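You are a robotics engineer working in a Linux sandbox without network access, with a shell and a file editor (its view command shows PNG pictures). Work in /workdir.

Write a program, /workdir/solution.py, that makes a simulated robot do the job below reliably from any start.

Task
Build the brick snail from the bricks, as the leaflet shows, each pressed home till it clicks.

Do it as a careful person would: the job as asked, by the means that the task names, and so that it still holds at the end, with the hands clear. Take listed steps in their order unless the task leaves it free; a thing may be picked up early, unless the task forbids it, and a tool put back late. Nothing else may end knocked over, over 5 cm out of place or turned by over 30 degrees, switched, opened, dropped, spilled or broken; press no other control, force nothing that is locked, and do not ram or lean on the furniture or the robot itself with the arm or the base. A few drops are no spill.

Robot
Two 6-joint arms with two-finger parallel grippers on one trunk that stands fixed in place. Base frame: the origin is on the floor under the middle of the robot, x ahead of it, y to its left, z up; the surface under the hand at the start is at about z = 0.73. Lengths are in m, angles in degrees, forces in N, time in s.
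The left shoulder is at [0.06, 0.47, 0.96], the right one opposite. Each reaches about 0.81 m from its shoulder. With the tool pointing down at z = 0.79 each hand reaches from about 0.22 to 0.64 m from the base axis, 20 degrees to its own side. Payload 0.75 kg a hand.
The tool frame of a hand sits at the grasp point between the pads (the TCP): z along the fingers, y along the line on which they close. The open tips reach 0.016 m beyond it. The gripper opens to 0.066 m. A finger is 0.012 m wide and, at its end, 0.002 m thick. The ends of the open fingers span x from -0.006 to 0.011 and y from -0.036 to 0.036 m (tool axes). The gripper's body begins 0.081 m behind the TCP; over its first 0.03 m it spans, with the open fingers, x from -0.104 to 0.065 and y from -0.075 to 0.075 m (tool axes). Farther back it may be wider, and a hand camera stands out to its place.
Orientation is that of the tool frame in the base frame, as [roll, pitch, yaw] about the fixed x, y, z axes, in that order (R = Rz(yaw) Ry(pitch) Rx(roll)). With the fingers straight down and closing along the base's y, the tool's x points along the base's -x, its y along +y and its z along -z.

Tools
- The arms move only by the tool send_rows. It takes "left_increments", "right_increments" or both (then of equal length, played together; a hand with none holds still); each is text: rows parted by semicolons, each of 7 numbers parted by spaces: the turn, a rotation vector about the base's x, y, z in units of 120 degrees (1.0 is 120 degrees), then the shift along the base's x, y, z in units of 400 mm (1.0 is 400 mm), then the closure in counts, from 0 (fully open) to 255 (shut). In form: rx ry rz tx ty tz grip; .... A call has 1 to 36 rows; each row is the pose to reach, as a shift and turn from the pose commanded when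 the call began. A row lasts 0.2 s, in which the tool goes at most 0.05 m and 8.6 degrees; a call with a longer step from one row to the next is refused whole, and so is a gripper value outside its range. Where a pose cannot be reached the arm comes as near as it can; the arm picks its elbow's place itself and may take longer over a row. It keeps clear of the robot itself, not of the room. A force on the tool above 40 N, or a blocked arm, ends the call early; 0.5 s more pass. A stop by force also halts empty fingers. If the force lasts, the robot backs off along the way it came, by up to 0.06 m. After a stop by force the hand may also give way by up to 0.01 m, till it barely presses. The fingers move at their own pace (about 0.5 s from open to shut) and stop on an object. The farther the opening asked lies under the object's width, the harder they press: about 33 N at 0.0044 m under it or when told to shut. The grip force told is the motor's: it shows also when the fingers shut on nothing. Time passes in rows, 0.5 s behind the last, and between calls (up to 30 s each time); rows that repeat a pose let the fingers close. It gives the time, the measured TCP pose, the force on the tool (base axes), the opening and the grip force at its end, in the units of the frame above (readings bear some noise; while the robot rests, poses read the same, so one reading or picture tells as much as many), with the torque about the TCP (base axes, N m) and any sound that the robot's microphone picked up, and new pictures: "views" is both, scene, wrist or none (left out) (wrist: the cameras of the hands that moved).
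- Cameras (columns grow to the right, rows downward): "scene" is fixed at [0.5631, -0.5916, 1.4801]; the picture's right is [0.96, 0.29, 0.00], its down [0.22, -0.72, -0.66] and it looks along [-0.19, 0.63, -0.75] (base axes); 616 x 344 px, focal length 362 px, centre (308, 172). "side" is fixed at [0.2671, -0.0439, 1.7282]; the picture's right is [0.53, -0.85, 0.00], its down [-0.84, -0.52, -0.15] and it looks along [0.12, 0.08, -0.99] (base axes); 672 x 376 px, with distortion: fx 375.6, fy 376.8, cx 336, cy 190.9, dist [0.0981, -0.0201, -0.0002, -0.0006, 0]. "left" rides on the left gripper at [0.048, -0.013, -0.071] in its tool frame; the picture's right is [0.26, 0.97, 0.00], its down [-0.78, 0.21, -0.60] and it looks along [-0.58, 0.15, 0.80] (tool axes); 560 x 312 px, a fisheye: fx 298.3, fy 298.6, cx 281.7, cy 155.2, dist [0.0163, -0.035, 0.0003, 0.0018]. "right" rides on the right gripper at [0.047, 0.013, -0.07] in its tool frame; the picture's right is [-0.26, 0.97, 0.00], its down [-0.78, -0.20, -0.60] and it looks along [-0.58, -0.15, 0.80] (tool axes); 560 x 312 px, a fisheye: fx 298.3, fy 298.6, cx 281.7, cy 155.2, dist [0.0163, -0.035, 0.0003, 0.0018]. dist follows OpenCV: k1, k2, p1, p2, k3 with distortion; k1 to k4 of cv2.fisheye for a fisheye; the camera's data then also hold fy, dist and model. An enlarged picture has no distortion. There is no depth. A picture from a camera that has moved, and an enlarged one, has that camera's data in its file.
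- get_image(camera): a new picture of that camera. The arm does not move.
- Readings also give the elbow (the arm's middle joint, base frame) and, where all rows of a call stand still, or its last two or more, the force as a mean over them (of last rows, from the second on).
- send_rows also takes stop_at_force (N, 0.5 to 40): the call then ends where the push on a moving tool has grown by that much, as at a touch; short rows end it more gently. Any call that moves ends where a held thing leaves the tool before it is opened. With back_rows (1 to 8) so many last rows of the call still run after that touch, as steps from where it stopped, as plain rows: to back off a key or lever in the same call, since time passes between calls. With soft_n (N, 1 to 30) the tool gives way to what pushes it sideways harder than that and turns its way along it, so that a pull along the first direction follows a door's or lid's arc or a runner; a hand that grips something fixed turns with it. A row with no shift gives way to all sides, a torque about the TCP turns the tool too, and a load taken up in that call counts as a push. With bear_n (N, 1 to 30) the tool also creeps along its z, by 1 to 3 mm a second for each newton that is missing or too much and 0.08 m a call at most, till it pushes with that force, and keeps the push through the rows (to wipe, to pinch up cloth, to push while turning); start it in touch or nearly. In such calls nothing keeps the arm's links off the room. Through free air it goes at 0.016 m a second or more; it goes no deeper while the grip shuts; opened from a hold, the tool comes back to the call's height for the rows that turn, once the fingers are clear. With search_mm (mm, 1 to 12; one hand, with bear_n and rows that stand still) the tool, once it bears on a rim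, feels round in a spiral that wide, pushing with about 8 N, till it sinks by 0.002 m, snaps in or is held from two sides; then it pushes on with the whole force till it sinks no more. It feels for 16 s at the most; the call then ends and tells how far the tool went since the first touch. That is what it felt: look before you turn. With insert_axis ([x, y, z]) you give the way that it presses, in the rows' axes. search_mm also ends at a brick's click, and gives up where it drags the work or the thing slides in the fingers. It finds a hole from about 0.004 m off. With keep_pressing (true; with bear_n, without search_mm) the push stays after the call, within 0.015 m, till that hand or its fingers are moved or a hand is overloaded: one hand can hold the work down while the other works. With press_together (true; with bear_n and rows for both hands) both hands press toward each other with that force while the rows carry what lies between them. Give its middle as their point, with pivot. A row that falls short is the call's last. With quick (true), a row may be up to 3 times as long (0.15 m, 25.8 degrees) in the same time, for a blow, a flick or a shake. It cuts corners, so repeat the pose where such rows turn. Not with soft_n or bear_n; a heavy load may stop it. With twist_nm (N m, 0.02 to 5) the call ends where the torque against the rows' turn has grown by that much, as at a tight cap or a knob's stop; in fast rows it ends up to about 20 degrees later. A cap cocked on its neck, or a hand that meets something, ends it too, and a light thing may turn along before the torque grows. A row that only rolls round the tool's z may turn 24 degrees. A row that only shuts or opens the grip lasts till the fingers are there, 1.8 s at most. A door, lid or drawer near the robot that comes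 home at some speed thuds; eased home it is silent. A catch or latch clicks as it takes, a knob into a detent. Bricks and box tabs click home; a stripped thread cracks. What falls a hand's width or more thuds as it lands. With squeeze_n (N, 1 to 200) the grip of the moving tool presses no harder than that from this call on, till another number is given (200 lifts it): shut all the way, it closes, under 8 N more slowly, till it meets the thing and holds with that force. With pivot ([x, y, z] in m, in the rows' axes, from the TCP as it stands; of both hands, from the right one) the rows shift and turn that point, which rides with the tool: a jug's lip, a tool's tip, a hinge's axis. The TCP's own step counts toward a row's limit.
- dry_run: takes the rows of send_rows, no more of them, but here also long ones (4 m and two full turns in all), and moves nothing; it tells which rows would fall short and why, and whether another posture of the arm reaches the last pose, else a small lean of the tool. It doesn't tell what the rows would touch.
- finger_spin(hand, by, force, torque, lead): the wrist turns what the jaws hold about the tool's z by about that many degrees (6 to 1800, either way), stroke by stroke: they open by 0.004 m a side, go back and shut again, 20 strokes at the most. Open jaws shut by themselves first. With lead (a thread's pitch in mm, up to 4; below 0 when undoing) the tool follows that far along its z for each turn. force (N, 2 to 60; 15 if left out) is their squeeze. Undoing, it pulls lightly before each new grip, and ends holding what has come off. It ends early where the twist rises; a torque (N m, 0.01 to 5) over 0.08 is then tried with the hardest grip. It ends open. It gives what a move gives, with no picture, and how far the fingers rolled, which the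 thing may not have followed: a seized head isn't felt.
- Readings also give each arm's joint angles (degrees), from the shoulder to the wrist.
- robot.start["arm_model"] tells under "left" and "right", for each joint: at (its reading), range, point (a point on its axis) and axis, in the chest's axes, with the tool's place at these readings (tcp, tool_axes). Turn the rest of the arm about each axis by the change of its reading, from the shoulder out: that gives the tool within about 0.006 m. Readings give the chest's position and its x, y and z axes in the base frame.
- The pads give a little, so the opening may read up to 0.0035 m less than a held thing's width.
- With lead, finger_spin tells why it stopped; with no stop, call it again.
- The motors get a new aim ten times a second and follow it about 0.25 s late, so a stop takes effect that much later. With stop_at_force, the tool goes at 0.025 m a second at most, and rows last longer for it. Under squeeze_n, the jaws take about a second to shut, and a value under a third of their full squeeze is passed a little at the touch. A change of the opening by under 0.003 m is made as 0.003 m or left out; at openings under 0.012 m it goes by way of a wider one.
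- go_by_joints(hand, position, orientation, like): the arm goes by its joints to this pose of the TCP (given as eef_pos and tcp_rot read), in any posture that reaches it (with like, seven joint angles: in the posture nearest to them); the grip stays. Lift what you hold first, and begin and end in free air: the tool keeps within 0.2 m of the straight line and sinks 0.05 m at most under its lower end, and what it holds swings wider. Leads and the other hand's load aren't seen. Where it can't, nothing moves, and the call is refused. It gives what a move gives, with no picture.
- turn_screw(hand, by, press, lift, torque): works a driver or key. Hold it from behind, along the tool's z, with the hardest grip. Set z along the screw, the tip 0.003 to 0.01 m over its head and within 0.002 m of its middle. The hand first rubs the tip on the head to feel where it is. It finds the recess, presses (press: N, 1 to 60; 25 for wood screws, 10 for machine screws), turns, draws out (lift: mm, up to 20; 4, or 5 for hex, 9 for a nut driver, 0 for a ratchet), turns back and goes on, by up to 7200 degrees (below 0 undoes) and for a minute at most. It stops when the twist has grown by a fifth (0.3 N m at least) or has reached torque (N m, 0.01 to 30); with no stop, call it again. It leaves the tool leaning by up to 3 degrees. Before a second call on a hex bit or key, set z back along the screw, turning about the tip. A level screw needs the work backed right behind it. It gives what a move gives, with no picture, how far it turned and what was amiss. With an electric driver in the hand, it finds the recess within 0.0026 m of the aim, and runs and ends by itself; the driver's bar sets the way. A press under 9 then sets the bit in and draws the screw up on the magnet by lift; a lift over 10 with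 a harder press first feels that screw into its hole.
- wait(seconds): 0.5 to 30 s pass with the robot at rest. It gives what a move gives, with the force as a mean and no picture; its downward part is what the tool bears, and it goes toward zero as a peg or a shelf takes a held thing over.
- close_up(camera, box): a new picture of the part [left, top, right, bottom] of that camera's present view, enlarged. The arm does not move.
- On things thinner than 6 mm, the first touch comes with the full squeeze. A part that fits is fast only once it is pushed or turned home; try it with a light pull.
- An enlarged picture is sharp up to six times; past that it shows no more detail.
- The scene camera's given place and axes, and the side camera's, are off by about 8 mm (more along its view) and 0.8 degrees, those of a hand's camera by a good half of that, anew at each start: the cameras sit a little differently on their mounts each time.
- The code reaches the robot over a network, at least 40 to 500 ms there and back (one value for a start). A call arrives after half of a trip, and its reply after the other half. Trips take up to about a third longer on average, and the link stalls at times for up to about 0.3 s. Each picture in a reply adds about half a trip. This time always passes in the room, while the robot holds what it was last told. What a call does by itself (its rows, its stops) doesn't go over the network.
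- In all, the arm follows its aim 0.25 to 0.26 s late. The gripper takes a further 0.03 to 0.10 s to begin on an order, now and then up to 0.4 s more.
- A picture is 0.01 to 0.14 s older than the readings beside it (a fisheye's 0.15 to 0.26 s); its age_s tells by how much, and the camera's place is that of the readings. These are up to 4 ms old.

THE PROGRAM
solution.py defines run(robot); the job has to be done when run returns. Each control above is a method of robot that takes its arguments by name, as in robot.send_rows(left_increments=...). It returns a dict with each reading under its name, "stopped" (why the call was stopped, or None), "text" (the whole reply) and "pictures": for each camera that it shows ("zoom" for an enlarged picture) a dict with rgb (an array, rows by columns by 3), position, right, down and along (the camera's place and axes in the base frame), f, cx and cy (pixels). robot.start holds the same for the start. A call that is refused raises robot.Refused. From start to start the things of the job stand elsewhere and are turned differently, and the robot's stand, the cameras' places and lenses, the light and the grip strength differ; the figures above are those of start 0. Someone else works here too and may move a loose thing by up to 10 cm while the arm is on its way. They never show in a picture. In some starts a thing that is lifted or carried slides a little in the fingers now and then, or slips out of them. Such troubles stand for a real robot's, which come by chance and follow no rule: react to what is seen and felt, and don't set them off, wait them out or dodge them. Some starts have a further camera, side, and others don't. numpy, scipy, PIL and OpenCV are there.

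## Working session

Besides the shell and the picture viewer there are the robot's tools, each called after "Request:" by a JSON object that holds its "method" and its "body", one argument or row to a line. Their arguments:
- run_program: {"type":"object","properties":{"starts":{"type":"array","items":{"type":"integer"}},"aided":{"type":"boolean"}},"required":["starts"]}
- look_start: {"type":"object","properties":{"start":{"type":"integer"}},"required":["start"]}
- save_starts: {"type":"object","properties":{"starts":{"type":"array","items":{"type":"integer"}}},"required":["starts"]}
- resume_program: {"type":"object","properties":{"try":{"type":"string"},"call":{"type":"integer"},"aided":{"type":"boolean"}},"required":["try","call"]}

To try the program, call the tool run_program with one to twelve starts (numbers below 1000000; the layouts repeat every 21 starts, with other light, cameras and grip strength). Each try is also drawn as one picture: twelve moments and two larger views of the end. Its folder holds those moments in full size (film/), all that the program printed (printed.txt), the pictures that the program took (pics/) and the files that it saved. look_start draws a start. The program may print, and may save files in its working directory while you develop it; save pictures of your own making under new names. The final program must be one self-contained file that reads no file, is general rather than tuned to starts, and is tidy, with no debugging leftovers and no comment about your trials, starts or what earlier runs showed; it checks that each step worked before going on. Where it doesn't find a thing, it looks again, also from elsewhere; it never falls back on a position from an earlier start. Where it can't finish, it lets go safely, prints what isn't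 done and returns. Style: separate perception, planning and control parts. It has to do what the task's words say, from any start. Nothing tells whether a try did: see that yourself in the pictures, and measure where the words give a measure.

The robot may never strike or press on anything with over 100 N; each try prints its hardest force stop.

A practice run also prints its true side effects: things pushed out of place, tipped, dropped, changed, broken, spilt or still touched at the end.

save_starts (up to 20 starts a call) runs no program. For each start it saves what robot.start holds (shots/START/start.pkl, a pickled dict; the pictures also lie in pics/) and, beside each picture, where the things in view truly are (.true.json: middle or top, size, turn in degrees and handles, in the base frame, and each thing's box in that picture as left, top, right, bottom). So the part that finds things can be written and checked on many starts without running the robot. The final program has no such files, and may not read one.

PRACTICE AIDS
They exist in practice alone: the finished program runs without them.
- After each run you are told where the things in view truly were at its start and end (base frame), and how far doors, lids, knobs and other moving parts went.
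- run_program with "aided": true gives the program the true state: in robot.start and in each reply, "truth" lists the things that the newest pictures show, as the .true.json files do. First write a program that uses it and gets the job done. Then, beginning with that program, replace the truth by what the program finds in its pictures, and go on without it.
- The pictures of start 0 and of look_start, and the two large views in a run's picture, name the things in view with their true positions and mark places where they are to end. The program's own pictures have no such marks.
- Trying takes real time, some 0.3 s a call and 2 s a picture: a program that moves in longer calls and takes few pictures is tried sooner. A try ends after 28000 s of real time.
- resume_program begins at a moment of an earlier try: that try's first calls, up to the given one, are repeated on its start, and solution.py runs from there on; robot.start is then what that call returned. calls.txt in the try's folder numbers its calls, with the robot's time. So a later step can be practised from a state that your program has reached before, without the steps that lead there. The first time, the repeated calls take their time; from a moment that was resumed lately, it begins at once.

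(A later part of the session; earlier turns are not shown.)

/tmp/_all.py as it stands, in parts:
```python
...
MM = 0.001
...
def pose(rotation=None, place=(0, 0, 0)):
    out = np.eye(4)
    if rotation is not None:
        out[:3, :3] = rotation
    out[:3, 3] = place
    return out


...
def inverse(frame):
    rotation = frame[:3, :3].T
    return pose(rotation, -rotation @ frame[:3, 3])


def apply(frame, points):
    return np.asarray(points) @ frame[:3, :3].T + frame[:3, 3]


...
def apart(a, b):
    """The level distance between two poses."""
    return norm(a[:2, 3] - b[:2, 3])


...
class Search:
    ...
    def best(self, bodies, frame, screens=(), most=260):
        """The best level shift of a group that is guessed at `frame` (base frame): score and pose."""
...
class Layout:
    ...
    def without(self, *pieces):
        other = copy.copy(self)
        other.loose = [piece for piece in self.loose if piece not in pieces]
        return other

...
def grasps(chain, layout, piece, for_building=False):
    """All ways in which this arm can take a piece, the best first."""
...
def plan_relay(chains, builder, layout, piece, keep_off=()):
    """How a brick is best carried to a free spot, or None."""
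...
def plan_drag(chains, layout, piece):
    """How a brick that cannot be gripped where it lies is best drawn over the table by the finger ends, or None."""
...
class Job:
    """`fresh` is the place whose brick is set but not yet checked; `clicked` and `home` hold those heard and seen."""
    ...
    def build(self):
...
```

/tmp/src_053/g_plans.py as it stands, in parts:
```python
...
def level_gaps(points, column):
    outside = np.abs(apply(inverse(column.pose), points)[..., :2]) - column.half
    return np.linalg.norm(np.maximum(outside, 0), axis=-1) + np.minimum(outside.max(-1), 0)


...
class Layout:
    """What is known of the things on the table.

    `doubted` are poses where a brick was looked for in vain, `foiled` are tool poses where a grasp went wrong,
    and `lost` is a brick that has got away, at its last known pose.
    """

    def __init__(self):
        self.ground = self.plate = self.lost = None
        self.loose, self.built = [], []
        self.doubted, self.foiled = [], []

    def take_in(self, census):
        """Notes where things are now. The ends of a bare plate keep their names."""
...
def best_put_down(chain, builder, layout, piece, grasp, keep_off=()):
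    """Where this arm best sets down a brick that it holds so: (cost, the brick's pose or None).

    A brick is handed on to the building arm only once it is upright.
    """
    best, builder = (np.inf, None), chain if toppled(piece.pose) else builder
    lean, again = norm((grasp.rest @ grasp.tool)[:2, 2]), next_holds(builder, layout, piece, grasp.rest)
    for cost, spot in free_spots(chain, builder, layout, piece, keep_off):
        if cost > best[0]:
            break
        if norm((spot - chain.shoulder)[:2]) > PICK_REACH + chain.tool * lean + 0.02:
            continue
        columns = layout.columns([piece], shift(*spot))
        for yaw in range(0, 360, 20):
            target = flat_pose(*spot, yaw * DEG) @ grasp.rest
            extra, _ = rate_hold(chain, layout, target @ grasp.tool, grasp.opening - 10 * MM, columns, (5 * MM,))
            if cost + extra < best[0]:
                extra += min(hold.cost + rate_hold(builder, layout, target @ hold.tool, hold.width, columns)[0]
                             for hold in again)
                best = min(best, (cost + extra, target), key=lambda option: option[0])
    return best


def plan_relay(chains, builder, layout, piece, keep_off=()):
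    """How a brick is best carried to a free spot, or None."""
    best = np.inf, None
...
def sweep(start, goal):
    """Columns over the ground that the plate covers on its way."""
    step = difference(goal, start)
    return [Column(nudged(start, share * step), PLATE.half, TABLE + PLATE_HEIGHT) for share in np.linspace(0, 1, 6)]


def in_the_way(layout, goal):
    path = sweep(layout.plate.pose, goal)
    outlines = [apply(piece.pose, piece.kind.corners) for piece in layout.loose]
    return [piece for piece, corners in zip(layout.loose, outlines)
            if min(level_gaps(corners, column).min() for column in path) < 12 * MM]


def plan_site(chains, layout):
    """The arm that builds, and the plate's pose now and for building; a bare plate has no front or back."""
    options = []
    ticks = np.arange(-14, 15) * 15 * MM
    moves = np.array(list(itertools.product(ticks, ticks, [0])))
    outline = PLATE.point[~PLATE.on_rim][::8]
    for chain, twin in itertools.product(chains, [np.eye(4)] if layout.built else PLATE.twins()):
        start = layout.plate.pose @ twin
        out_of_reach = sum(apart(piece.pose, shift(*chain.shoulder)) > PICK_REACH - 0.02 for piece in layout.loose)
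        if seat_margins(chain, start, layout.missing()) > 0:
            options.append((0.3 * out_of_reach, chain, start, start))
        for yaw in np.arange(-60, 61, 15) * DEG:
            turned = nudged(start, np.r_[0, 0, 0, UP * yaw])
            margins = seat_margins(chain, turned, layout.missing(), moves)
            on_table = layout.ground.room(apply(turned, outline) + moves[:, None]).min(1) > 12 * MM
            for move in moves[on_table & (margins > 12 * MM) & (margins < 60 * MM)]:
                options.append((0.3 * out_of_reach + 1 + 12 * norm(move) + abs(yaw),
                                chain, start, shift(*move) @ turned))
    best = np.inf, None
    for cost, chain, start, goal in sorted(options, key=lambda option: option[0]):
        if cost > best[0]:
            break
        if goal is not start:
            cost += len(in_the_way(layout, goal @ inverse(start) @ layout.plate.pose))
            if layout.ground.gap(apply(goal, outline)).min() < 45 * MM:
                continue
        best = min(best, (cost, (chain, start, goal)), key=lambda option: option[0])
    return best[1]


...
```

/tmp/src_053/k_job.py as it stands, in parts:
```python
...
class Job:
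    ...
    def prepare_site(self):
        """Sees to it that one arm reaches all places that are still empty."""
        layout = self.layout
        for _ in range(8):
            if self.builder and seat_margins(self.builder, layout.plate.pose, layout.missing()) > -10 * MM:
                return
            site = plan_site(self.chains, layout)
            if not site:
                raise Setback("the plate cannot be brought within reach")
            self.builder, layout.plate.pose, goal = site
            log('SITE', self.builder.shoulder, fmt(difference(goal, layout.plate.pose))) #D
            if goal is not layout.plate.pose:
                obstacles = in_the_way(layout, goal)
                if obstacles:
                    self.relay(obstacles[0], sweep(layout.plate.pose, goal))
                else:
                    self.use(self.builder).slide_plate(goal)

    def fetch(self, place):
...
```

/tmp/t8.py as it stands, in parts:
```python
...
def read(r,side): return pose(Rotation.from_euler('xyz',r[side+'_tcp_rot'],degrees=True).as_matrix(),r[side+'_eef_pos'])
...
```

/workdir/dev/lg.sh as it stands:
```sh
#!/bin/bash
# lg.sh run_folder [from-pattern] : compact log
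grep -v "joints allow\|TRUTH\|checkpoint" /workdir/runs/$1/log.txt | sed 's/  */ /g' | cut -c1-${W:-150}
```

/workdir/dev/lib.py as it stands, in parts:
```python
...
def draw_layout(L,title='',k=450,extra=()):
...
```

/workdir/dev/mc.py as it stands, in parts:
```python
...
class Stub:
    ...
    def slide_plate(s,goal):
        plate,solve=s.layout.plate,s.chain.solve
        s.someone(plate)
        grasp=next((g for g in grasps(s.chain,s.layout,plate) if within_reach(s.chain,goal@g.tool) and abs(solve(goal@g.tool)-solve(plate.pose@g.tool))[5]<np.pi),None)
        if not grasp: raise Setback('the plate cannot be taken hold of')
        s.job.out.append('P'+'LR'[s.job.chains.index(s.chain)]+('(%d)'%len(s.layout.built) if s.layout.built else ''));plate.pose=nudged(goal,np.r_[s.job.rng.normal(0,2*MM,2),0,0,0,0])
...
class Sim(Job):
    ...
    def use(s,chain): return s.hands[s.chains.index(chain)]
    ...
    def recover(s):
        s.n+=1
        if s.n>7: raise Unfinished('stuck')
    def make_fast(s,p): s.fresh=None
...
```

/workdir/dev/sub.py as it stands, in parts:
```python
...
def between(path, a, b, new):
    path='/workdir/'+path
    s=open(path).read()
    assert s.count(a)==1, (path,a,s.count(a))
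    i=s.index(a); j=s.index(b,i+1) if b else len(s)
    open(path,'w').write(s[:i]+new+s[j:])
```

Request:
{"method": "run_program", "body": {
  "starts": [310,305,312,313,315,316]
}}

```text
start 310: the program ran to its end; ended at 1138 s after 557 calls; force stops 0; side effects: none; picture: runs/053_start310/film.png
truly, at the start (base frame, m): green base plate middle [0.584, -0.102, 0.735], turned -101.0 degrees; yellow two-by-two sloped brick middle [0.455, -0.189, 0.742], turned 105.0 degrees; yellow two-by-four brick middle [0.557, 0.073, 0.742], turned -88.0 degrees; yellow two-by-four brick middle [0.31, -0.203, 0.742], turned 108.0 degrees; red two-by-three brick middle [0.503, 0.166, 0.742], turned -2.0 degrees; white two-by-three brick middle [0.357, -0.298, 0.742], turned -52.0 degrees; yellow two-by-two brick middle [0.331, 0.185, 0.742], turned 144.0 degrees; white two-by-two brick middle [0.412, -0.122, 0.742], turned -154.0 degrees; blue two-by-four brick middle [0.511, -0.376, 0.742], turned -60.0 degrees; red two-by-two sloped brick middle [0.562, -0.28, 0.742], turned -108.0 degrees; white two-by-two brick middle [0.667, -0.355, 0.742], turned -35.0 degrees; red two-by-two sloped brick middle [0.454, -0.028, 0.742], turned -24.0 degrees; yellow two-by-three brick middle [0.328, -0.044, 0.742], turned 160.0 degrees; black round brick middle [0.51, 0.072, 0.742], turned 154.0 degrees; black round brick middle [0.43, 0.039, 0.742], turned 121.0 degrees; sticker middle [0.481, 0.325, 0.805], turned -90.0 degrees
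truly, at the end (base frame, m): green base plate middle [0.433, -0.209, 0.735], turned -131.0 degrees; yellow two-by-two sloped brick middle [0.475, -0.161, 0.748], turned 49.0 degrees; yellow two-by-four brick middle [0.444, -0.197, 0.748], turned -131.0 degrees; yellow two-by-four brick middle [0.402, -0.245, 0.748], turned 49.0 degrees; red two-by-three brick middle [0.46, -0.179, 0.767], turned -131.0 degrees; white two-by-three brick middle [0.428, -0.215, 0.767], turned 49.0 degrees; yellow two-by-two brick middle [0.391, -0.257, 0.767], turned 139.0 degrees; white two-by-two brick middle [0.465, -0.173, 0.786], turned -131.0 degrees; blue two-by-four brick middle [0.433, -0.209, 0.786], turned 49.0 degrees; red two-by-two sloped brick middle [0.423, -0.221, 0.806], turned -131.0 degrees; white two-by-two brick middle [0.444, -0.197, 0.806], turned -41.0 degrees; red two-by-two sloped brick middle [0.465, -0.173, 0.806], turned 49.0 degrees; yellow two-by-three brick middle [0.386, -0.263, 0.786], turned -131.0 degrees; black round brick middle [0.381, -0.28, 0.806], turned 39.0 degrees; black round brick middle [0.369, -0.27, 0.806], turned 2.0 degrees; sticker middle [0.481, 0.325, 0.805], turned -90.0 degrees
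truly, parts that move: gift box front wall turns from 90 (shut) to 0 (open) degrees: 0 at the start, 0 to 0 on the way, 0 at the end
The snail is built; every brick clicked and was seen in its place.

start 305: the program ran to its end; ended at 914 s after 526 calls; force stops 0; side effects: none; picture: runs/053_start305/film.png
truly, at the start (base frame, m): green base plate middle [0.468, 0.063, 0.735], turned -120.0 degrees; yellow two-by-two sloped brick middle [0.541, -0.195, 0.742], turned -89.0 degrees; yellow two-by-four brick middle [0.296, 0.114, 0.742], turned -172.0 degrees; yellow two-by-four brick middle [0.433, -0.186, 0.742], turned -48.0 degrees; red two-by-three brick middle [0.314, 0.332, 0.742], turned 26.0 degrees; white two-by-three brick middle [0.21, -0.196, 0.742], turned -175.0 degrees; yellow two-by-two brick middle [0.289, 0.199, 0.742], turned 23.0 degrees; white two-by-two brick middle [0.257, 0.006, 0.742], turned -131.0 degrees; blue two-by-four brick middle [0.313, -0.168, 0.742], turned 151.0 degrees; red two-by-two sloped brick middle [0.225, -0.094, 0.742], turned -20.0 degrees; white two-by-two brick middle [0.438, -0.093, 0.742], turned 159.0 degrees; red two-by-two sloped brick middle [0.522, 0.289, 0.742], turned -29.0 degrees; yellow two-by-three brick middle [0.464, 0.33, 0.742], turned 90.0 degrees; black round brick middle [0.28, 0.06, 0.742], turned 116.0 degrees; black round brick middle [0.55, 0.226, 0.742], turned 55.0 degrees; sticker middle [0.381, 0.475, 0.805], turned -90.0 degrees
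truly, at the end (base frame, m): green base plate middle [0.411, 0.105, 0.735], turned -119.0 degrees; yellow two-by-two sloped brick middle [0.38, 0.049, 0.748], turned -119.0 degrees; yellow two-by-four brick middle [0.435, 0.147, 0.748], turned 61.0 degrees; yellow two-by-four brick middle [0.403, 0.091, 0.748], turned 61.0 degrees; red two-by-three brick middle [0.392, 0.07, 0.767], turned -119.0 degrees; white two-by-three brick middle [0.415, 0.112, 0.767], turned 61.0 degrees; yellow two-by-two brick middle [0.442, 0.161, 0.767], turned -29.0 degrees; white two-by-two brick middle [0.388, 0.063, 0.786], turned 151.0 degrees; blue two-by-four brick middle [0.411, 0.105, 0.787], turned 61.0 degrees; red two-by-two sloped brick middle [0.419, 0.119, 0.806], turned 61.0 degrees; white two-by-two brick middle [0.403, 0.091, 0.806], turned 61.0 degrees; red two-by-two sloped brick middle [0.388, 0.063, 0.806], turned -119.0 degrees; yellow two-by-three brick middle [0.446, 0.168, 0.786], turned 61.0 degrees; black round brick middle [0.447, 0.186, 0.806], turned 131.0 degrees; black round brick middle [0.461, 0.178, 0.806], turned 43.0 degrees; sticker middle [0.381, 0.475, 0.805], turned -90.0 degrees
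truly, parts that move: gift box right front ear turns from 90 (shut) to 0 (open) degrees: -0 at the start, -0 to -0 on the way, -0 at the end
The snail is built; every brick clicked and was seen in its place.

start 312: the program ran to its end; ended at 1597 s after 815 calls; force stops 0; side effects: none; picture: runs/053_start312/film.png
truly, at the start (base frame, m): green base plate middle [0.529, -0.102, 0.735], turned 94.0 degrees; yellow two-by-two sloped brick middle [0.313, -0.128, 0.742], turned -50.0 degrees; yellow two-by-four brick middle [0.515, 0.125, 0.742], turned -156.0 degrees; yellow two-by-four brick middle [0.397, -0.202, 0.742], turned -129.0 degrees; red two-by-three brick middle [0.463, 0.294, 0.742], turned -91.0 degrees; white two-by-three brick middle [0.373, -0.048, 0.742], turned 43.0 degrees; yellow two-by-two brick middle [0.562, 0.231, 0.742], turned -6.0 degrees; white two-by-two brick middle [0.612, 0.055, 0.742], turned -30.0 degrees; blue two-by-four brick middle [0.527, -0.291, 0.742], turned 35.0 degrees; red two-by-two sloped brick middle [0.414, -0.115, 0.742], turned 173.0 degrees; white two-by-two brick middle [0.33, 0.031, 0.742], turned -94.0 degrees; red two-by-two sloped brick middle [0.442, 0.227, 0.742], turned 13.0 degrees; yellow two-by-three brick middle [0.358, 0.331, 0.742], turned -19.0 degrees; black round brick middle [0.509, 0.029, 0.742], turned -80.0 degrees; black round brick middle [0.517, 0.258, 0.742], turned 139.0 degrees; sticker middle [0.481, 0.425, 0.805], turned -90.0 degrees
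truly, at the end (base frame, m): green base plate middle [0.453, -0.209, 0.735], turned 65.0 degrees; yellow two-by-two sloped brick middle [0.48, -0.151, 0.748], turned 65.0 degrees; yellow two-by-four brick middle [0.46, -0.195, 0.748], turned 65.0 degrees; yellow two-by-four brick middle [0.432, -0.252, 0.748], turned -115.0 degrees; red two-by-three brick middle [0.47, -0.173, 0.767], turned -116.0 degrees; white two-by-three brick middle [0.449, -0.216, 0.767], turned 64.0 degrees; yellow two-by-two brick middle [0.425, -0.267, 0.767], turned -25.0 degrees; white two-by-two brick middle [0.46, -0.195, 0.806], turned -26.0 degrees; blue two-by-four brick middle [0.453, -0.209, 0.787], turned 65.0 degrees; red two-by-two sloped brick middle [0.474, -0.166, 0.806], turned 64.0 degrees; white two-by-two brick middle [0.474, -0.166, 0.787], turned -116.0 degrees; red two-by-two sloped brick middle [0.446, -0.224, 0.806], turned -115.0 degrees; yellow two-by-three brick middle [0.422, -0.274, 0.786], turned -115.0 degrees; black round brick middle [0.408, -0.285, 0.806], turned 173.0 degrees; black round brick middle [0.422, -0.292, 0.806], turned -10.0 degrees; sticker middle [0.481, 0.425, 0.805], turned -90.0 degrees
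truly, parts that move: gift box front wall turns from 90 (shut) to 0 (open) degrees: 0 at the start, 0 to 0 on the way, 0 at the end
Setback with the yellow 2x4 brick: the yellow 2x4 brick is not where it was seen.
Setback with the white 2x3 brick: the right arm was stopped: stopped in row 10 (right hand): the held thing left the tool; the commanded pose is now the measured one.
Setback with the white 2x3 brick: the white 2x3 brick does not lie right in the hand.
The snail is built; every brick clicked and was seen in its place.

start 313: the program ran to its end; ended at 1122 s after 568 calls; force stops 0; side effects: none; picture: runs/053_start313/film.png
truly, at the start (base frame, m): green base plate middle [0.453, -0.129, 0.735], turned 177.0 degrees; yellow two-by-two sloped brick middle [0.478, -0.247, 0.742], turned -83.0 degrees; yellow two-by-four brick middle [0.396, 0.109, 0.742], turned -21.0 degrees; yellow two-by-four brick middle [0.502, 0.015, 0.742], turned 111.0 degrees; red two-by-three brick middle [0.24, -0.101, 0.742], turned -118.0 degrees; white two-by-three brick middle [0.32, -0.38, 0.742], turned -172.0 degrees; yellow two-by-two brick middle [0.313, -0.018, 0.742], turned -68.0 degrees; white two-by-two brick middle [0.477, 0.205, 0.742], turned -155.0 degrees; blue two-by-four brick middle [0.372, -0.276, 0.742], turned -5.0 degrees; red two-by-two sloped brick middle [0.26, -0.194, 0.742], turned -170.0 degrees; white two-by-two brick middle [0.241, -0.284, 0.742], turned 62.0 degrees; red two-by-two sloped brick middle [0.24, 0.088, 0.742], turned 63.0 degrees; yellow two-by-three brick middle [0.314, 0.069, 0.742], turned -158.0 degrees; black round brick middle [0.212, 0.218, 0.742], turned -129.0 degrees; black round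 brick middle [0.268, 0.232, 0.742], turned -178.0 degrees; sticker middle [0.381, 0.375, 0.805], turned -90.0 degrees
truly, at the end (base frame, m): green base plate middle [0.438, -0.153, 0.735], turned 178.0 degrees; yellow two-by-two sloped brick middle [0.502, -0.155, 0.748], turned -2.0 degrees; yellow two-by-four brick middle [0.454, -0.153, 0.748], turned 178.0 degrees; yellow two-by-four brick middle [0.39, -0.151, 0.748], turned -2.0 degrees; red two-by-three brick middle [0.478, -0.154, 0.767], turned 178.0 degrees; white two-by-three brick middle [0.43, -0.153, 0.767], turned 178.0 degrees; yellow two-by-two brick middle [0.374, -0.151, 0.767], turned -92.0 degrees; white two-by-two brick middle [0.454, -0.153, 0.806], turned 178.0 degrees; blue two-by-four brick middle [0.438, -0.153, 0.787], turned -2.0 degrees; red two-by-two sloped brick middle [0.486, -0.154, 0.806], turned -2.0 degrees; white two-by-two brick middle [0.486, -0.154, 0.787], turned -2.0 degrees; red two-by-two sloped brick middle [0.422, -0.152, 0.806], turned 178.0 degrees; yellow two-by-three brick middle [0.366, -0.15, 0.787], turned 178.0 degrees; black round brick middle [0.35, -0.142, 0.806], turned -66.0 degrees; black round brick middle [0.35, -0.158, 0.806], turned 160.0 degrees; sticker middle [0.381, 0.375, 0.805], turned -90.0 degrees
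truly, parts that move: gift box front wall turns from 90 (shut) to 0 (open) degrees: 0 at the start, 0 to 0 on the way, 0 at the end
Setback with the red 2x2 slope: the red 2x2 slope is not where it was seen.
The snail is built; every brick clicked and was seen in its place.

start 315: the program ran to its end; ended at 1452 s after 724 calls; force stops 0; side effects: none; picture: runs/053_start315/film.png
truly, at the start (base frame, m): green base plate middle [0.526, -0.086, 0.735], turned -90.0 degrees; yellow two-by-two sloped brick middle [0.375, -0.221, 0.742], turned 52.0 degrees; yellow two-by-four brick middle [0.514, 0.12, 0.742], turned 5.0 degrees; yellow two-by-four brick middle [0.453, -0.264, 0.742], turned 176.0 degrees; red two-by-three brick middle [0.534, 0.247, 0.742], turned 137.0 degrees; white two-by-three brick middle [0.438, -0.324, 0.742], turned -167.0 degrees; yellow two-by-two brick middle [0.401, 0.247, 0.742], turned -29.0 degrees; white two-by-two brick middle [0.35, -0.019, 0.742], turned 149.0 degrees; blue two-by-four brick middle [0.63, -0.117, 0.742], turned 132.0 degrees; red two-by-two sloped brick middle [0.419, 0.108, 0.742], turned -55.0 degrees; white two-by-two brick middle [0.401, -0.11, 0.742], turned -164.0 degrees; red two-by-two sloped brick middle [0.444, 0.344, 0.742], turned 46.0 degrees; yellow two-by-three brick middle [0.703, 0.254, 0.742], turned 5.0 degrees; black round brick middle [0.606, 0.13, 0.742], turned 20.0 degrees; black round brick middle [0.478, 0.046, 0.742], turned 173.0 degrees; sticker middle [0.481, 0.425, 0.805], turned -90.0 degrees
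truly, at the end (base frame, m): green base plate middle [0.456, -0.201, 0.735], turned -90.0 degrees; yellow two-by-two sloped brick middle [0.456, -0.137, 0.748], turned 89.0 degrees; yellow two-by-four brick middle [0.456, -0.185, 0.748], turned -90.0 degrees; yellow two-by-four brick middle [0.455, -0.249, 0.748], turned -90.0 degrees; red two-by-three brick middle [0.456, -0.161, 0.767], turned 90.0 degrees; white two-by-three brick middle [0.456, -0.209, 0.767], turned -90.0 degrees; yellow two-by-two brick middle [0.455, -0.265, 0.767], turned -1.0 degrees; white two-by-two brick middle [0.456, -0.153, 0.786], turned 180.0 degrees; blue two-by-four brick middle [0.456, -0.201, 0.786], turned -90.0 degrees; red two-by-two sloped brick middle [0.456, -0.153, 0.806], turned 90.0 degrees; white two-by-two brick middle [0.456, -0.185, 0.806], turned -90.0 degrees; red two-by-two sloped brick middle [0.456, -0.217, 0.806], turned -90.0 degrees; yellow two-by-three brick middle [0.455, -0.273, 0.787], turned -90.0 degrees; black round brick middle [0.463, -0.289, 0.806], turned -46.0 degrees; black round brick middle [0.447, -0.289, 0.806], turned 107.0 degrees; sticker middle [0.481, 0.425, 0.805], turned -90.0 degrees
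truly, parts that move: gift box front wall turns from 90 (shut) to 0 (open) degrees: 0 at the start, 0 to 0 on the way, 0 at the end
Setback with the red 2x2 slope: the red 2x2 slope is not where it was seen.
The snail is built; every brick clicked and was seen in its place.

start 316: the program ran to its end; ended at 1072 s after 617 calls; force stops 0; side effects: none; picture: runs/053_start316/film.png
truly, at the start (base frame, m): green base plate middle [0.568, -0.123, 0.735], turned 92.0 degrees; yellow two-by-two sloped brick middle [0.662, -0.291, 0.742], turned 77.0 degrees; yellow two-by-four brick middle [0.668, -0.082, 0.742], turned -105.0 degrees; yellow two-by-four brick middle [0.43, -0.187, 0.742], turned 171.0 degrees; red two-by-three brick middle [0.489, 0.082, 0.742], turned -102.0 degrees; white two-by-three brick middle [0.362, -0.398, 0.742], turned -130.0 degrees; yellow two-by-two brick middle [0.405, 0.152, 0.742], turned -26.0 degrees; white two-by-two brick middle [0.466, -0.08, 0.742], turned 76.0 degrees; blue two-by-four brick middle [0.504, -0.38, 0.742], turned -96.0 degrees; red two-by-two sloped brick middle [0.593, -0.261, 0.742], turned 100.0 degrees; white two-by-two brick middle [0.66, -0.364, 0.742], turned 121.0 degrees; red two-by-two sloped brick middle [0.676, 0.225, 0.742], turned -43.0 degrees; yellow two-by-three brick middle [0.394, -0.093, 0.742], turned 119.0 degrees; black round brick middle [0.526, 0.19, 0.742], turned 80.0 degrees; black round brick middle [0.466, 0.019, 0.742], turned -179.0 degrees; sticker middle [0.531, 0.325, 0.805], turned -90.0 degrees
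truly, at the end (base frame, m): green base plate middle [0.533, -0.284, 0.735], turned 92.0 degrees; yellow two-by-two sloped brick middle [0.531, -0.22, 0.748], turned 92.0 degrees; yellow two-by-four brick middle [0.532, -0.268, 0.748], turned -88.0 degrees; yellow two-by-four brick middle [0.534, -0.332, 0.748], turned -88.0 degrees; red two-by-three brick middle [0.531, -0.244, 0.767], turned -88.0 degrees; white two-by-three brick middle [0.533, -0.292, 0.767], turned -88.0 degrees; yellow two-by-two brick middle [0.535, -0.348, 0.767], turned 2.0 degrees; white two-by-two brick middle [0.531, -0.236, 0.786], turned 92.0 degrees; blue two-by-four brick middle [0.533, -0.284, 0.786], turned -88.0 degrees; red two-by-two sloped brick middle [0.531, -0.236, 0.806], turned 92.0 degrees; white two-by-two brick middle [0.532, -0.268, 0.806], turned -178.0 degrees; red two-by-two sloped brick middle [0.533, -0.3, 0.806], turned -88.0 degrees; yellow two-by-three brick middle [0.535, -0.356, 0.786], turned 92.0 degrees; black round brick middle [0.543, -0.372, 0.806], turned -31.0 degrees; black round brick middle [0.528, -0.372, 0.806], turned 108.0 degrees; gift box right front ear middle [0.377, 0.52, 0.731], turned to -0.0 degrees (shut 90.0, open 0.0)
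truly, parts that move: gift box right front ear turns from 90 (shut) to 0 (open) degrees: -0 at the start, -0 to -0 on the way, -0 at the end; gift box front wall turns from 90 (shut) to 0 (open) degrees: 0 at the start, 0 to 0 on the way, 0 at the end
The snail is built; every brick clicked and was seen in its place.
```

View /workdir/runs/053_start312/film.png

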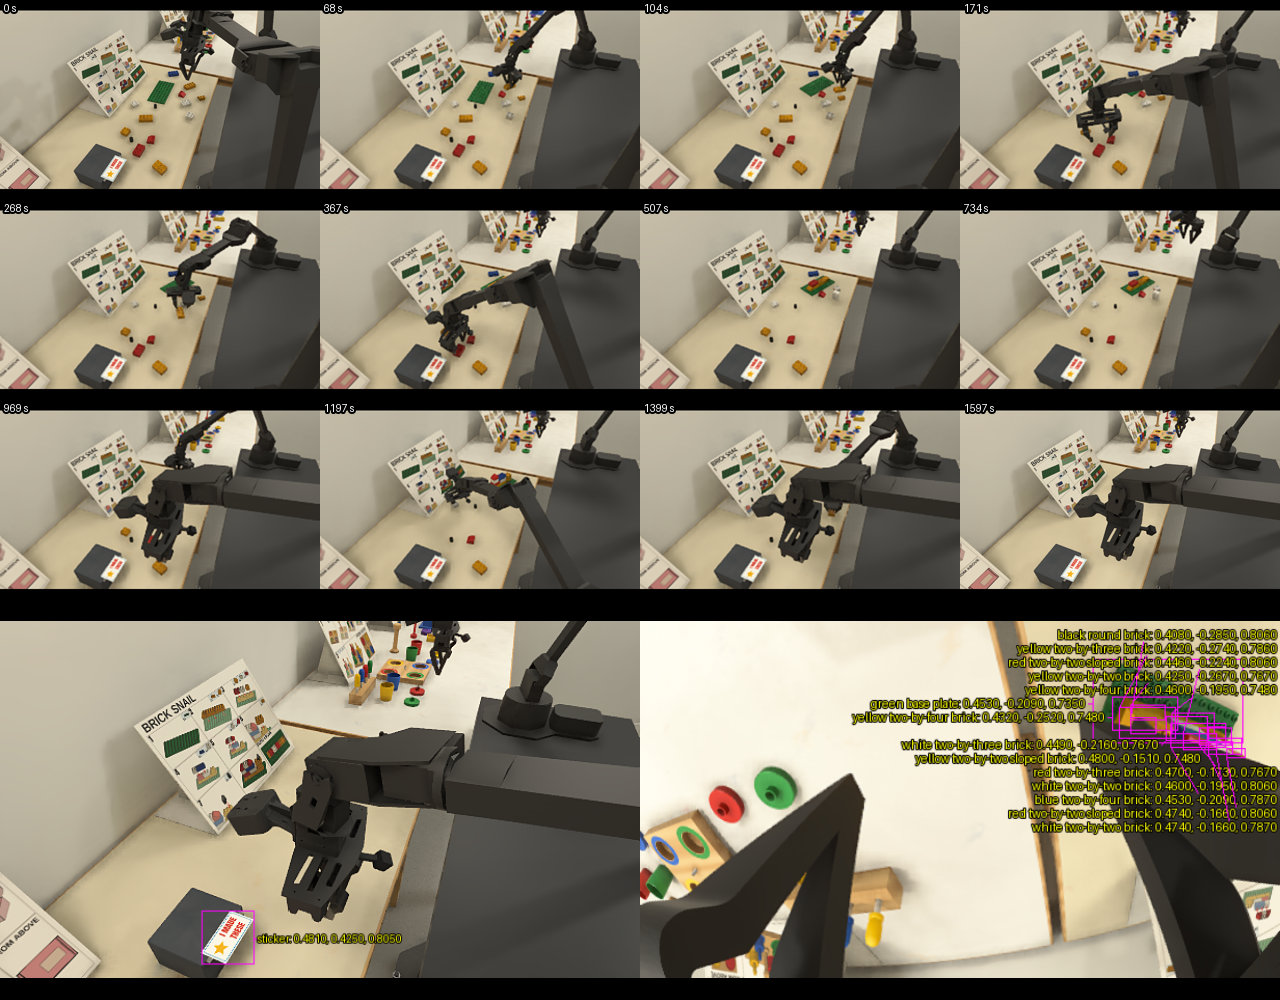

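```bash
cd /workdir; W=190 dev/lg.sh 053_start312 | grep -n "=====\|SETBACK\|SET \|RELAY\|DRAG\|PICK\|STOP\|HANGS\|TOP\|MEND\|TEXT\|SITE\|BEYOND\|SEEK\|WAY" | sed -n 1,50p; wc -l /tmp/mc_c.txt; grep -v "^ok" /tmp/mc_c.txt | cut -c1-400; grep "\[" /tmp/mc_c.txt | cut -c1-300; grep -c "" runs/053*/log.txt; grep -h "SOUND" runs/053*/log.txt | sort | uniq -c
```

```text
19:===== yellow 2x4 brick
20:SITE [ 0.06 -0.47 0.96] [ -30.0 -90.0 0.0 | 0.0 0.0 0.0]
21:WAY
29:RELAY yellow 2x4 brick [ 0.389 -0.202 0.73 ] [0. 0. 1.] right 0.03 0.0476 lean [0. 0.]
46:SITE [ 0.06 -0.47 0.96] [ -60.0 -90.0 0.0 | 0.0 0.0 -30.0]
62:PICK yellow 2x4 brick [ 0.334 -0.194] 0.08 0.0476
88: SET yellow 2x4 brick attempts 1 heard: click
93:===== yellow 2x4 brick
94:WAY
95:RELAY white 2x2 brick [0.323 0.028 0.73 ] [0. 0. 1.] right 0.10 0.0476 lean [0.087 0. ]
122:RELAY yellow 2x4 brick [0.507 0.123 0.73 ] [0. 0. 1.] left 0.22 0.0476 lean [0.087 0. ]
144:PICK yellow 2x4 brick [0.316 0.012] 0.18 0.0476
151:SETBACK the yellow 2x4 brick is not where it was seen 
167:===== yellow 2x4 brick
169:PICK yellow 2x4 brick [0.372 0.024] 1.18 0.0476
203: SET yellow 2x4 brick attempts 1 heard: click
208:===== yellow 2x2 slope
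209:PICK yellow 2x2 slope [ 0.307 -0.131] 0.59 0.0476
247: SET yellow 2x2 slope attempts 2 heard: click
252:===== red 2x3 brick
255:RELAY red 2x3 brick [0.454 0.293 0.73 ] [0. 0. 1.] left 0.05 0.0636 lean [-0. -0.]
275:PICK red 2x3 brick [ 0.318 -0.005] 0.06 0.0476
309: SET red 2x3 brick attempts 2 heard: click
314:===== white 2x3 brick
315:PICK white 2x3 brick [ 0.368 -0.047] 0.09 0.0476
327: TEXT stopped in row 10 (right hand): the held thing left the tool; the commanded pose is now the measured one
328: STOPPED stopped in row 10 (right hand): the held thing left the tool; the commanded pose is now the measured one [-4.3, -3.1, 0.4] [-1.189 -1.921 0.003 0.002 -0.607 -2.747] [-0.085 -1.199 -
329:SETBACK the right arm was stopped: stopped in row 10 (right hand): the held thing left the tool; the commanded pose is now the measured one 
334: SEEK white 2x3 brick [ 0.421 -0.15 0.73 ] 102 (array([ 0.419, -0.153, 0.746]), array([ 0.468, -0.226, 0.854]))
338: SEEK white 2x3 brick [ 0.421 -0.15 0.73 ] 12 None
340:===== white 2x3 brick
341:RELAY white 2x3 brick [ 0.419 -0.153 0.746] [ 0.468 -0.226 0.854] right 0.52 0.057600000000000005 lean [-0. -0.087]
356:SETBACK the white 2x3 brick does not lie right in the hand 
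546: SEEK white 2x3 brick [ 0.342 -0.127 0.73 ] 75 (array([ 0.329, -0.123, 0.755]), array([-1. , 0.006, 0.002]))
550: SEEK white 2x3 brick [ 0.342 -0.127 0.73 ] 60 (array([ 0.328, -0.127, 0.755]), array([-1. , 0.008, 0.009]))
552:===== white 2x3 brick
555:RELAY white 2x3 brick [ 0.329 -0.123 0.754] [-1. 0. 0.] left 0.73 0.0476 lean [ 0.707 -0. ]
576:RELAY white 2x3 brick [0.385 0.076 0.73 ] [0. 0. 1.] left 0.04 0.0476 lean [0. 0.]
602:PICK white 2x3 brick [ 0.314 -0.002] 0.15 0.0476
640: SET white 2x3 brick attempts 2 heard: click
645:===== yellow 2x2 brick
647:RELAY yellow 2x2 brick [0.552 0.23 0.73 ] [0. 0. 1.] left 0.05 0.0476 lean [-0. -0.]
669:PICK yellow 2x2 brick [ 0.316 -0.005] 0.12 0.0476
693: SET yellow 2x2 brick attempts 1 heard: click
698:===== blue 2x4 brick
699:PICK blue 2x4 brick [ 0.523 -0.293] 0.10 0.0476
731: SET blue 2x4 brick attempts 2 heard: click
736:===== white 2x2 brick
737:PICK white 2x2 brick [ 0.346 -0.197] 0.07 0.0476
797: SET white 2x2 brick attempts 6 heard: click
95 /tmp/mc_c.txt
FAIL 274 1 SR rR SR <moved plate> SR <moved plate> SL rL SL WAY rL SL [the red 2x3 brick cannot be taken where it lies] SL [the red 2x3 brick cannot be taken where it lies] SL [the red 2x3 brick cannot be taken where it lies] SL [the red 2x3 brick cannot be taken where it lies] SL [the red 2x3 brick cannot be taken where it lies] 72s
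FAIL 274 1 SR rR SR <moved plate> SR <moved plate> SL rL SL WAY rL SL [the red 2x3 brick cannot be taken where it lies] SL [the red 2x3 brick cannot be taken where it lies] SL [the red 2x3 brick cannot be taken where it lies] SL [the red 2x3 brick cannot be taken where it lies] SL [the red 2x3 brick
runs/053_start305/log.txt:726
runs/053_start310/log.txt:750
runs/053_start312/log.txt:1197
runs/053_start313/log.txt:725
runs/053_start315/log.txt:947
runs/053_start316/log.txt:827
     84       SOUND heard: click
```

View /tmp/mc_274.png

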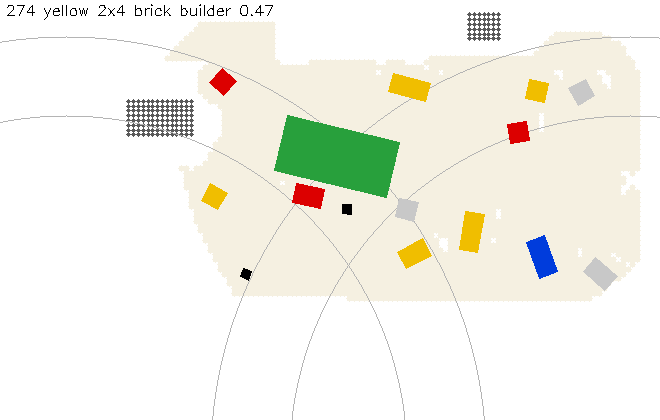

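```bash
cd /workdir && W=200 dev/lg.sh 053_start312 | sed -n 340,375p; ls runs/053_start312/ | grep badheld
```

```text
===== white 2x3 brick
RELAY white 2x3 brick [ 0.419 -0.153 0.746] [ 0.468 -0.226 0.854] right 0.52 0.057600000000000005 lean [-0. -0.087]
 go [ 1.1 0.9 -1.4 | 0.0 0.2 0.0] t 474 w 0.058 [-1.54, -0.78, 2.33] sync [-0.169 -0.421 -0.315]
 sight plate 12 rise 0 0.71 0.83 n1398 [ 1.8 5.2 -0.5 | 0.1 -0.4 0.4]
 sight brick 3 rise 0 0.81 0.88 n233 [ -6.3 -2.4 -0.6 | 0.5 0.4 0.6]
 pic 44 stray
 go [ 0.8 -0.1 -0.5 | 0.1 0.0 -0.2] t 477 w 0.058 [0.93, 1.32, 2.21] sync [-0.3 -0.104 0.134]
 sight plate 12 rise 0 0.64 0.76 n1153 [ -0.2 0.4 0.5 | -0.0 0.0 -0.0]
 sight brick 3 rise 0 0.77 0.86 n268 [ 0.0 0.6 -0.0 | 0.3 0.0 0.1]
 pic 45 stray
 go [ 1.1 -0.8 -0.5 | -0.3 -0.1 -0.3] t 478 w 0.058 [0.21, 0.54, 2.24] sync [-0.285 -0.406 0.437]
 go [ 0.3 -1.4 0.5 | -0.3 -0.1 -0.5] t 480 w 0.058 [-1.37, -0.92, 2.63] sync [-0.541 -0.027 0.328]
 shut 0.0228 32.8
 go [ 0.2 -0.4 -0.4 | -0.2 0.2 -0.1] t 483 w 0.0228 [3.02, 3.82, -4.05] sync [ 0.535 -0.243 1.068]
 held 0.17 n133 [ -5.6 1.2 -7.7 | 1.0 -0.1 -3.3]
 pic 46 badheld
SETBACK the white 2x3 brick does not lie right in the hand 
 go [ -0.9 -1.1 -0.7 | -0.3 0.2 -0.1] t 486 w 0.0228 [0.7, 0.94, -3.95] sync [ 0.34 -0.078 0.482]
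 to [ 0.332 -0.114]
 go [ 1.8 -0.7 0.4 | -0.1 -0.3 0.1] t 494 w 0.0228 [1.11, 0.82, 1.87] sync [-0.627 -0.282 0.318]
 held 0.08 n147 [ -1.4 1.6 -1.0 | 1.2 1.1 -2.0]
 pic 47 badheld
 go [ 0.4 -0.7 1.9 | 0.1 -0.3 0.0] t 496 w 0.0228 [1.19, 1.72, 1.89] sync [-0.987 0.27 0.305]
 go [ 0.9 0.4 2.1 | 0.2 -0.3 0.0] t 499 w 0.0318 [2.43, 2.98, -3.71] sync [0.355 0.254 1.187]
 go [ -0.8 -6.9 1.5 | 0.0 0.0 -0.1] t 503 w 0.0554 [-1.12, -3.1, -1.26] sync [-1.019 0.077 -0.583]
 go [ 1.4 0.5 1.8 | -0.1 -0.1 0.1] t 507 w 0.0318 [4.44, 1.42, 0.32] sync [ 0.668 -0.319 1.717]
 go [ -3.2 6.1 -0.6 | 0.3 0.3 0.1] t 511 w 0.0318 [-1.46, 3.64, -1.55] sync [-0.687 0.112 -1.181]
 plate? 0.00 0 [ 0.899 -0.155 0.725]
 plate? 0.00 0 [ 0.859 -0.1 0.725]
 plate? 0.00 0 [ 0.899 -0.155 0.725]
 plate? 0.00 0 [ 0.859 -0.1 0.725]
 plate? 0.54 356 [ 0.459 -0.198 0.729]
 plate? 0.23 -302 [ 0.439 -0.241 0.73 ]
 plate? 0.74 791 [ 0.459 -0.198 0.729]
 plate? 0.22 -309 [ 0.439 -0.241 0.73 ]
 SURVEY 10 10 9 of 10 True ['0.74', '0.78', '0.78', '0.66', '0.71', '0.68', '0.71', '0.77', '0.75', '0.75']
v046_badheld.jpg
v047_badheld.jpg
```

```bash
cd /workdir && cat > dev/t_dead3.py <<'EOF'
exec(open('/workdir/dev/mc.py').read().split('seeds=')[0])
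J=Sim(int(sys.argv[1]));P=builtins.print
orig=Job.relay
def relay(s,piece,keep_off=()):
    try: return orig(s,piece,keep_off)
    except Setback as e:
        if 'cannot be taken' not in str(e): raise
        L,C,b=s.layout,s.chains,s.builder
        P(' '.join(J.out));P(piece,piece.pose[:2,3],[[round(g.cost,1) for g in grasps(c,L,piece)[:2]] for c in C])
        cv2.imwrite('/tmp/dead.png',draw_layout(L,str(piece),900,keep_off))
        P('drag',plan_drag(C,L,piece))
        for o in sorted(L.without(piece).loose,key=lambda o:apart(o.pose,piece.pose))[:4]:
            W=L.without(o);r=plan_relay(C,b,W,piece,keep_off)
            P(o,o.pose[:2,3],[[round(g.cost,1) for g in grasps(c,W,piece)[:1]] for c in C],r and r.target[:2,3],'own',bool(plan_relay(C,b,L,o)),bool(plan_relay(C,b,L,o,keep_off)),[[round(g.cost,1) for g in grasps(c,L,o)[:1]] for c in C])
        os._exit(0)
Sim.relay=relay
J.build()
EOF
python3 -u dev/t_dead3.py 274
```

```text
SR rR SR <moved plate> SR <moved plate> SL rL SL WAY rL SL
red 2x3 brick [0.495 0.066] [[np.float64(0.3), np.float64(0.4)], [np.float64(6.3), np.float64(6.5)]]
drag Drag(chain=<__main__.Chain object at 0x7f79188d81a0>, tool=array([[ 0.505,  0.858, -0.089,  0.009],
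       [ 0.845, -0.513, -0.149,  0.002],
       [-0.174,  0.   , -0.985,  0.036],
       [ 0.   ,  0.   ,  0.   ,  1.   ]]), move=array([-0.015,  0.026,  0.   ]))
black round [0.472 0.003] [[np.float64(0.3)], [np.float64(6.3)]] None own True True [[np.float64(0.6)], [np.float64(0.7)]]
yellow 2x2 brick [0.493 0.224] [[np.float64(0.3)], [np.float64(6.3)]] None own True True [[np.float64(0.0)], []]
white 2x2 brick [ 0.471 -0.097] [[np.float64(0.3)], [np.float64(6.3)]] None own True True [[], [np.float64(0.1)]]
black round [0.364 0.171] [[np.float64(0.3)], [np.float64(6.3)]] None own True True [[np.float64(0.0)], [np.float64(4.6)]]
```

View /tmp/dead.png

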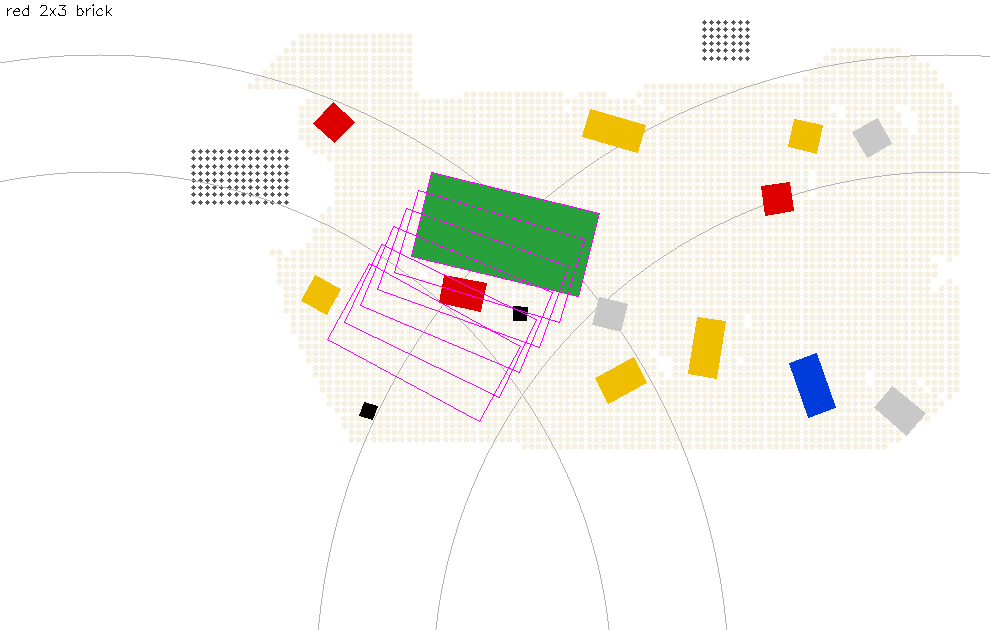

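```bash
cd /workdir && python3 - <<'EOF'
from dev.sub import *
sub('src/g_plans.py','''    `doubted` are poses where a brick was looked for in vain, `foiled` are tool poses where a grasp went wrong,
    and `lost` is a brick that has got away, at its last known pose.
''','''    `doubted` are poses where a brick was looked for in vain, `foiled` are tool poses where a grasp went wrong,
    `shunned` are sites that the plate did not get to, and `lost` is a brick that has got away, as last known.
''')
sub('src/g_plans.py','self.doubted, self.foiled = [], []','self.doubted, self.foiled, self.shunned = [], [], []')
sub('src/g_plans.py','''            cost += len(in_the_way(layout, goal @ inverse(start) @ layout.plate.pose))
''','''            cost += len(in_the_way(layout, goal @ inverse(start) @ layout.plate.pose))
            cost += max(sum(apart(goal, site) < 80 * MM for site in layout.shunned) - 1, 0) * 2
''')
sub('src/k_job.py','''                obstacles = in_the_way(layout, goal)
                if obstacles:
                    self.relay(obstacles[0], sweep(layout.plate.pose, goal))
                else:
                    self.use(self.builder).slide_plate(goal)
''','''                layout.shunned.append(goal)
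                obstacles = in_the_way(layout, goal)
                if obstacles:
                    self.relay(obstacles[0], sweep(layout.plate.pose, goal))
                else:
                    self.use(self.builder).slide_plate(goal)
                layout.shunned.pop()
''')
EOF
sed -i 's/if s.n>7:/if s.n>9:/' dev/mc.py; python3 dev/mc.py 274, 2>&1 | head -5; python3 dev/mc.py 274,274 | head -1; wc -l /tmp/mc_c.txt; grep "\[" /tmp/mc_c.txt | cut -c1-300
```

```text
FAIL 274 1 SR rR SR <moved plate> SR <moved plate> SL rL SL WAY rL SL [the red 2x3 brick cannot be taken where it lies] SL [the red 2x3 brick cannot be taken where it lies] SL [the red 2x3 brick cannot be taken where it lies] SR <moved brick> SR rR SR [the red 2x3 brick cannot be taken where it lies] SR [the red 2x3 brick cannot be taken where it lies] 82s
Traceback (most recent call last):
  File "/workdir/dev/mc.py", line 59, in <module>
    for seed in seeds:
                ^^^^^
FAIL 274 1 SR rR SR <moved plate> SR <moved plate> SL rL SL WAY rL SL [the red 2x3 brick cannot be taken where it lies] SL [the red 2x3 brick cannot be taken where it lies] SL [the red 2x3 brick cannot be taken where it lies] SR <moved brick> SR rR SR [the red 2x3 brick cannot be taken where it lies] SR [the red 2x3 brick cannot be taken where it lies] 82s
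113 /tmp/mc_c.txt
FAIL 274 1 SR rR SR <moved plate> SR <moved plate> SL rL SL WAY rL SL [the red 2x3 brick cannot be taken where it lies] SL [the red 2x3 brick cannot be taken where it lies] SL [the red 2x3 brick cannot be taken where it lies] SL [the red 2x3 brick cannot be taken where it lies] SL [the red 2x3 brick
FAIL 295 1 SR rR SR rR SR <moved plate> SR PR <moved plate> SR [the yellow 2x2 slope cannot be taken where it lies] SR [the yellow 2x2 slope cannot be taken where it lies] SR [the yellow 2x2 slope cannot be taken where it lies] SR [the yellow 2x2 slope cannot be taken where it lies] SR [the yellow 2Traceback (most recent call last):
  File "/workdir/dev/mc.py", line 64, in <module>
    builtins.print(ok,seed,seed%21,' '.join(J.out),'%.0fs'%(time.time()-t0),flush=True)
    ~~~~~~~~~~~~~~^^^^^^^^^^^^^^^^^^^^^^^^^^^^^^^^^^^^^^^^^^^^^^^^^^^^^^^^^^^^^^^^^^^^^
BrokenPipeError: [Errno 32] Broken pipe
Exception ignored on flushing sys.stdout:
BrokenPipeError: [Errno 32] Broken pipe
```

```bash
cd /workdir && python3 - <<'EOF'
from dev.sub import *
sub('src/g_plans.py','''    A brick is handed on to the building arm only once it is upright.
''','''    A brick is handed on to the building arm only once it is upright; one that is merely in the way can wait for that.
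''')
sub('src/g_plans.py','''                best = min(best, (cost + extra, target), key=lambda option: option[0])
    return best
''','''                best = min(best, (cost + extra, target), key=lambda option: option[0])
    if best[1] is None and keep_off and builder is not chain:
        cost, target = best_put_down(chain, chain, layout, piece, grasp, keep_off)
        return cost + 3, target
    return best
''')
EOF
python3 dev/mc.py 274,295 2>&1 | cut -c1-700; python3 -u dev/t_dead3.py 295
```

```text
FAIL 274 1 SR rR SR <moved plate> SR <moved plate> SL rL SL WAY rL SL [the red 2x3 brick cannot be taken where it lies] SL [the red 2x3 brick cannot be taken where it lies] SL [the red 2x3 brick cannot be taken where it lies] SR <moved brick> SR rR SR rL SR rR SR rR SR PR . drag rR . rR . [the red 2x3 brick cannot be taken where it lies] [the red 2x3 brick cannot be taken where it lies] [the red 2x3 brick cannot be taken where it lies] 101s
FAIL 295 1 SR rR SR rR SR <moved plate> SR PR <moved plate> SR [the yellow 2x2 slope cannot be taken where it lies] SR [the yellow 2x2 slope cannot be taken where it lies] SR rR SR [the yellow 2x2 slope cannot be taken where it lies] SR [the yellow 2x2 slope cannot be taken where it lies] SR [the yellow 2x2 slope cannot be taken where it lies] SR rR SR [the yellow 2x2 slope cannot be taken where it lies] 59s
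SR rR SR rR SR <moved plate> SR PR <moved plate> SR
yellow 2x2 slope [ 0.669 -0.314] [[], [np.float64(6.3), np.float64(6.4)]]
drag None
white 2x2 brick [ 0.667 -0.389] [[], [np.float64(6.3)]] None own True True [[], [np.float64(0.5)]]
red 2x2 slope [ 0.586 -0.418] [[], [np.float64(6.3)]] None own True True [[], [np.float64(2.5)]]
yellow 2x4 brick [ 0.675 -0.102] [[], [np.float64(6.3)]] None own False False [[], []]
yellow 2x4 brick [ 0.434 -0.205] [[], [np.float64(6.3)]] None own True True [[], [np.float64(0.1)]]
```

```bash
cd /workdir && python3 - <<'EOF'
from dev.sub import *
between('src/g_plans.py','def in_the_way(','def plan_site(','''def in_the_way(layout, goal):
    """The bricks that the plate would come too near. Those that it draws away from don't count."""
    path = sweep(layout.plate.pose, goal)
    gaps = [[level_gaps(apply(piece.pose, piece.kind.corners), column).min() for column in path]
            for piece in layout.loose]
    return [piece for piece, (now, *later) in zip(layout.loose, gaps) if now < 0 or min(later) < min(now, 12 * MM)]


''')
EOF
(python3 dev/mc.py 295,295 2>&1 | head -1| cut -c1-700) & python3 dev/mc.py 274,274 2>&1 | head -1 | cut -c1-700; wait;  wc -l /tmp/mc_c.txt; grep "\[" /tmp/mc_c.txt | cut -c1-200
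```

```text
ok   295 1 SR rR SR rR SR <moved plate> SR PR <moved plate> SR rR SR PR . drag rR . rR <moved plate> SR PR(2) . rL . . rL . . . . rR . drag rL . . rL . rL . 9s
FAIL 274 1 SR rR SR <moved plate> SR <moved plate> SL rL SL WAY rL SL [the red 2x3 brick cannot be taken where it lies] SL [the red 2x3 brick cannot be taken where it lies] SL [the red 2x3 brick cannot be taken where it lies] SR <moved brick> SR rR SR rL SR rR SR rR SR PR . drag rR . rR . [the red 2x3 brick cannot be taken where it lies] [the red 2x3 brick cannot be taken where it lies] [the red 2x3 brick cannot be taken where it lies] 97s
135 /tmp/mc_c.txt
FAIL 274 1 SR rR SR <moved plate> SR <moved plate> SL rL SL WAY rL SL [the red 2x3 brick cannot be taken where it lies] SL [the red 2x3 brick cannot be taken where it lies] SL [the red 2x3 brick canno
FAIL 295 1 SR rR SR rR SR <moved plate> SR PR <moved plate> SR [the yellow 2x2 slope cannot be taken where it lies] SR [the yellow 2x2 slope cannot be taken where it lies] SR [the yellow 2x2 slope can
FAIL 315 0 SR rR SR PR . rL . <moved slope> . rL . <moved plate> SR [the blue 2x4 brick cannot be taken where it lies] SR [the blue 2x4 brick cannot be taken where it lies] SR [the blue 2x4 brick cann
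```

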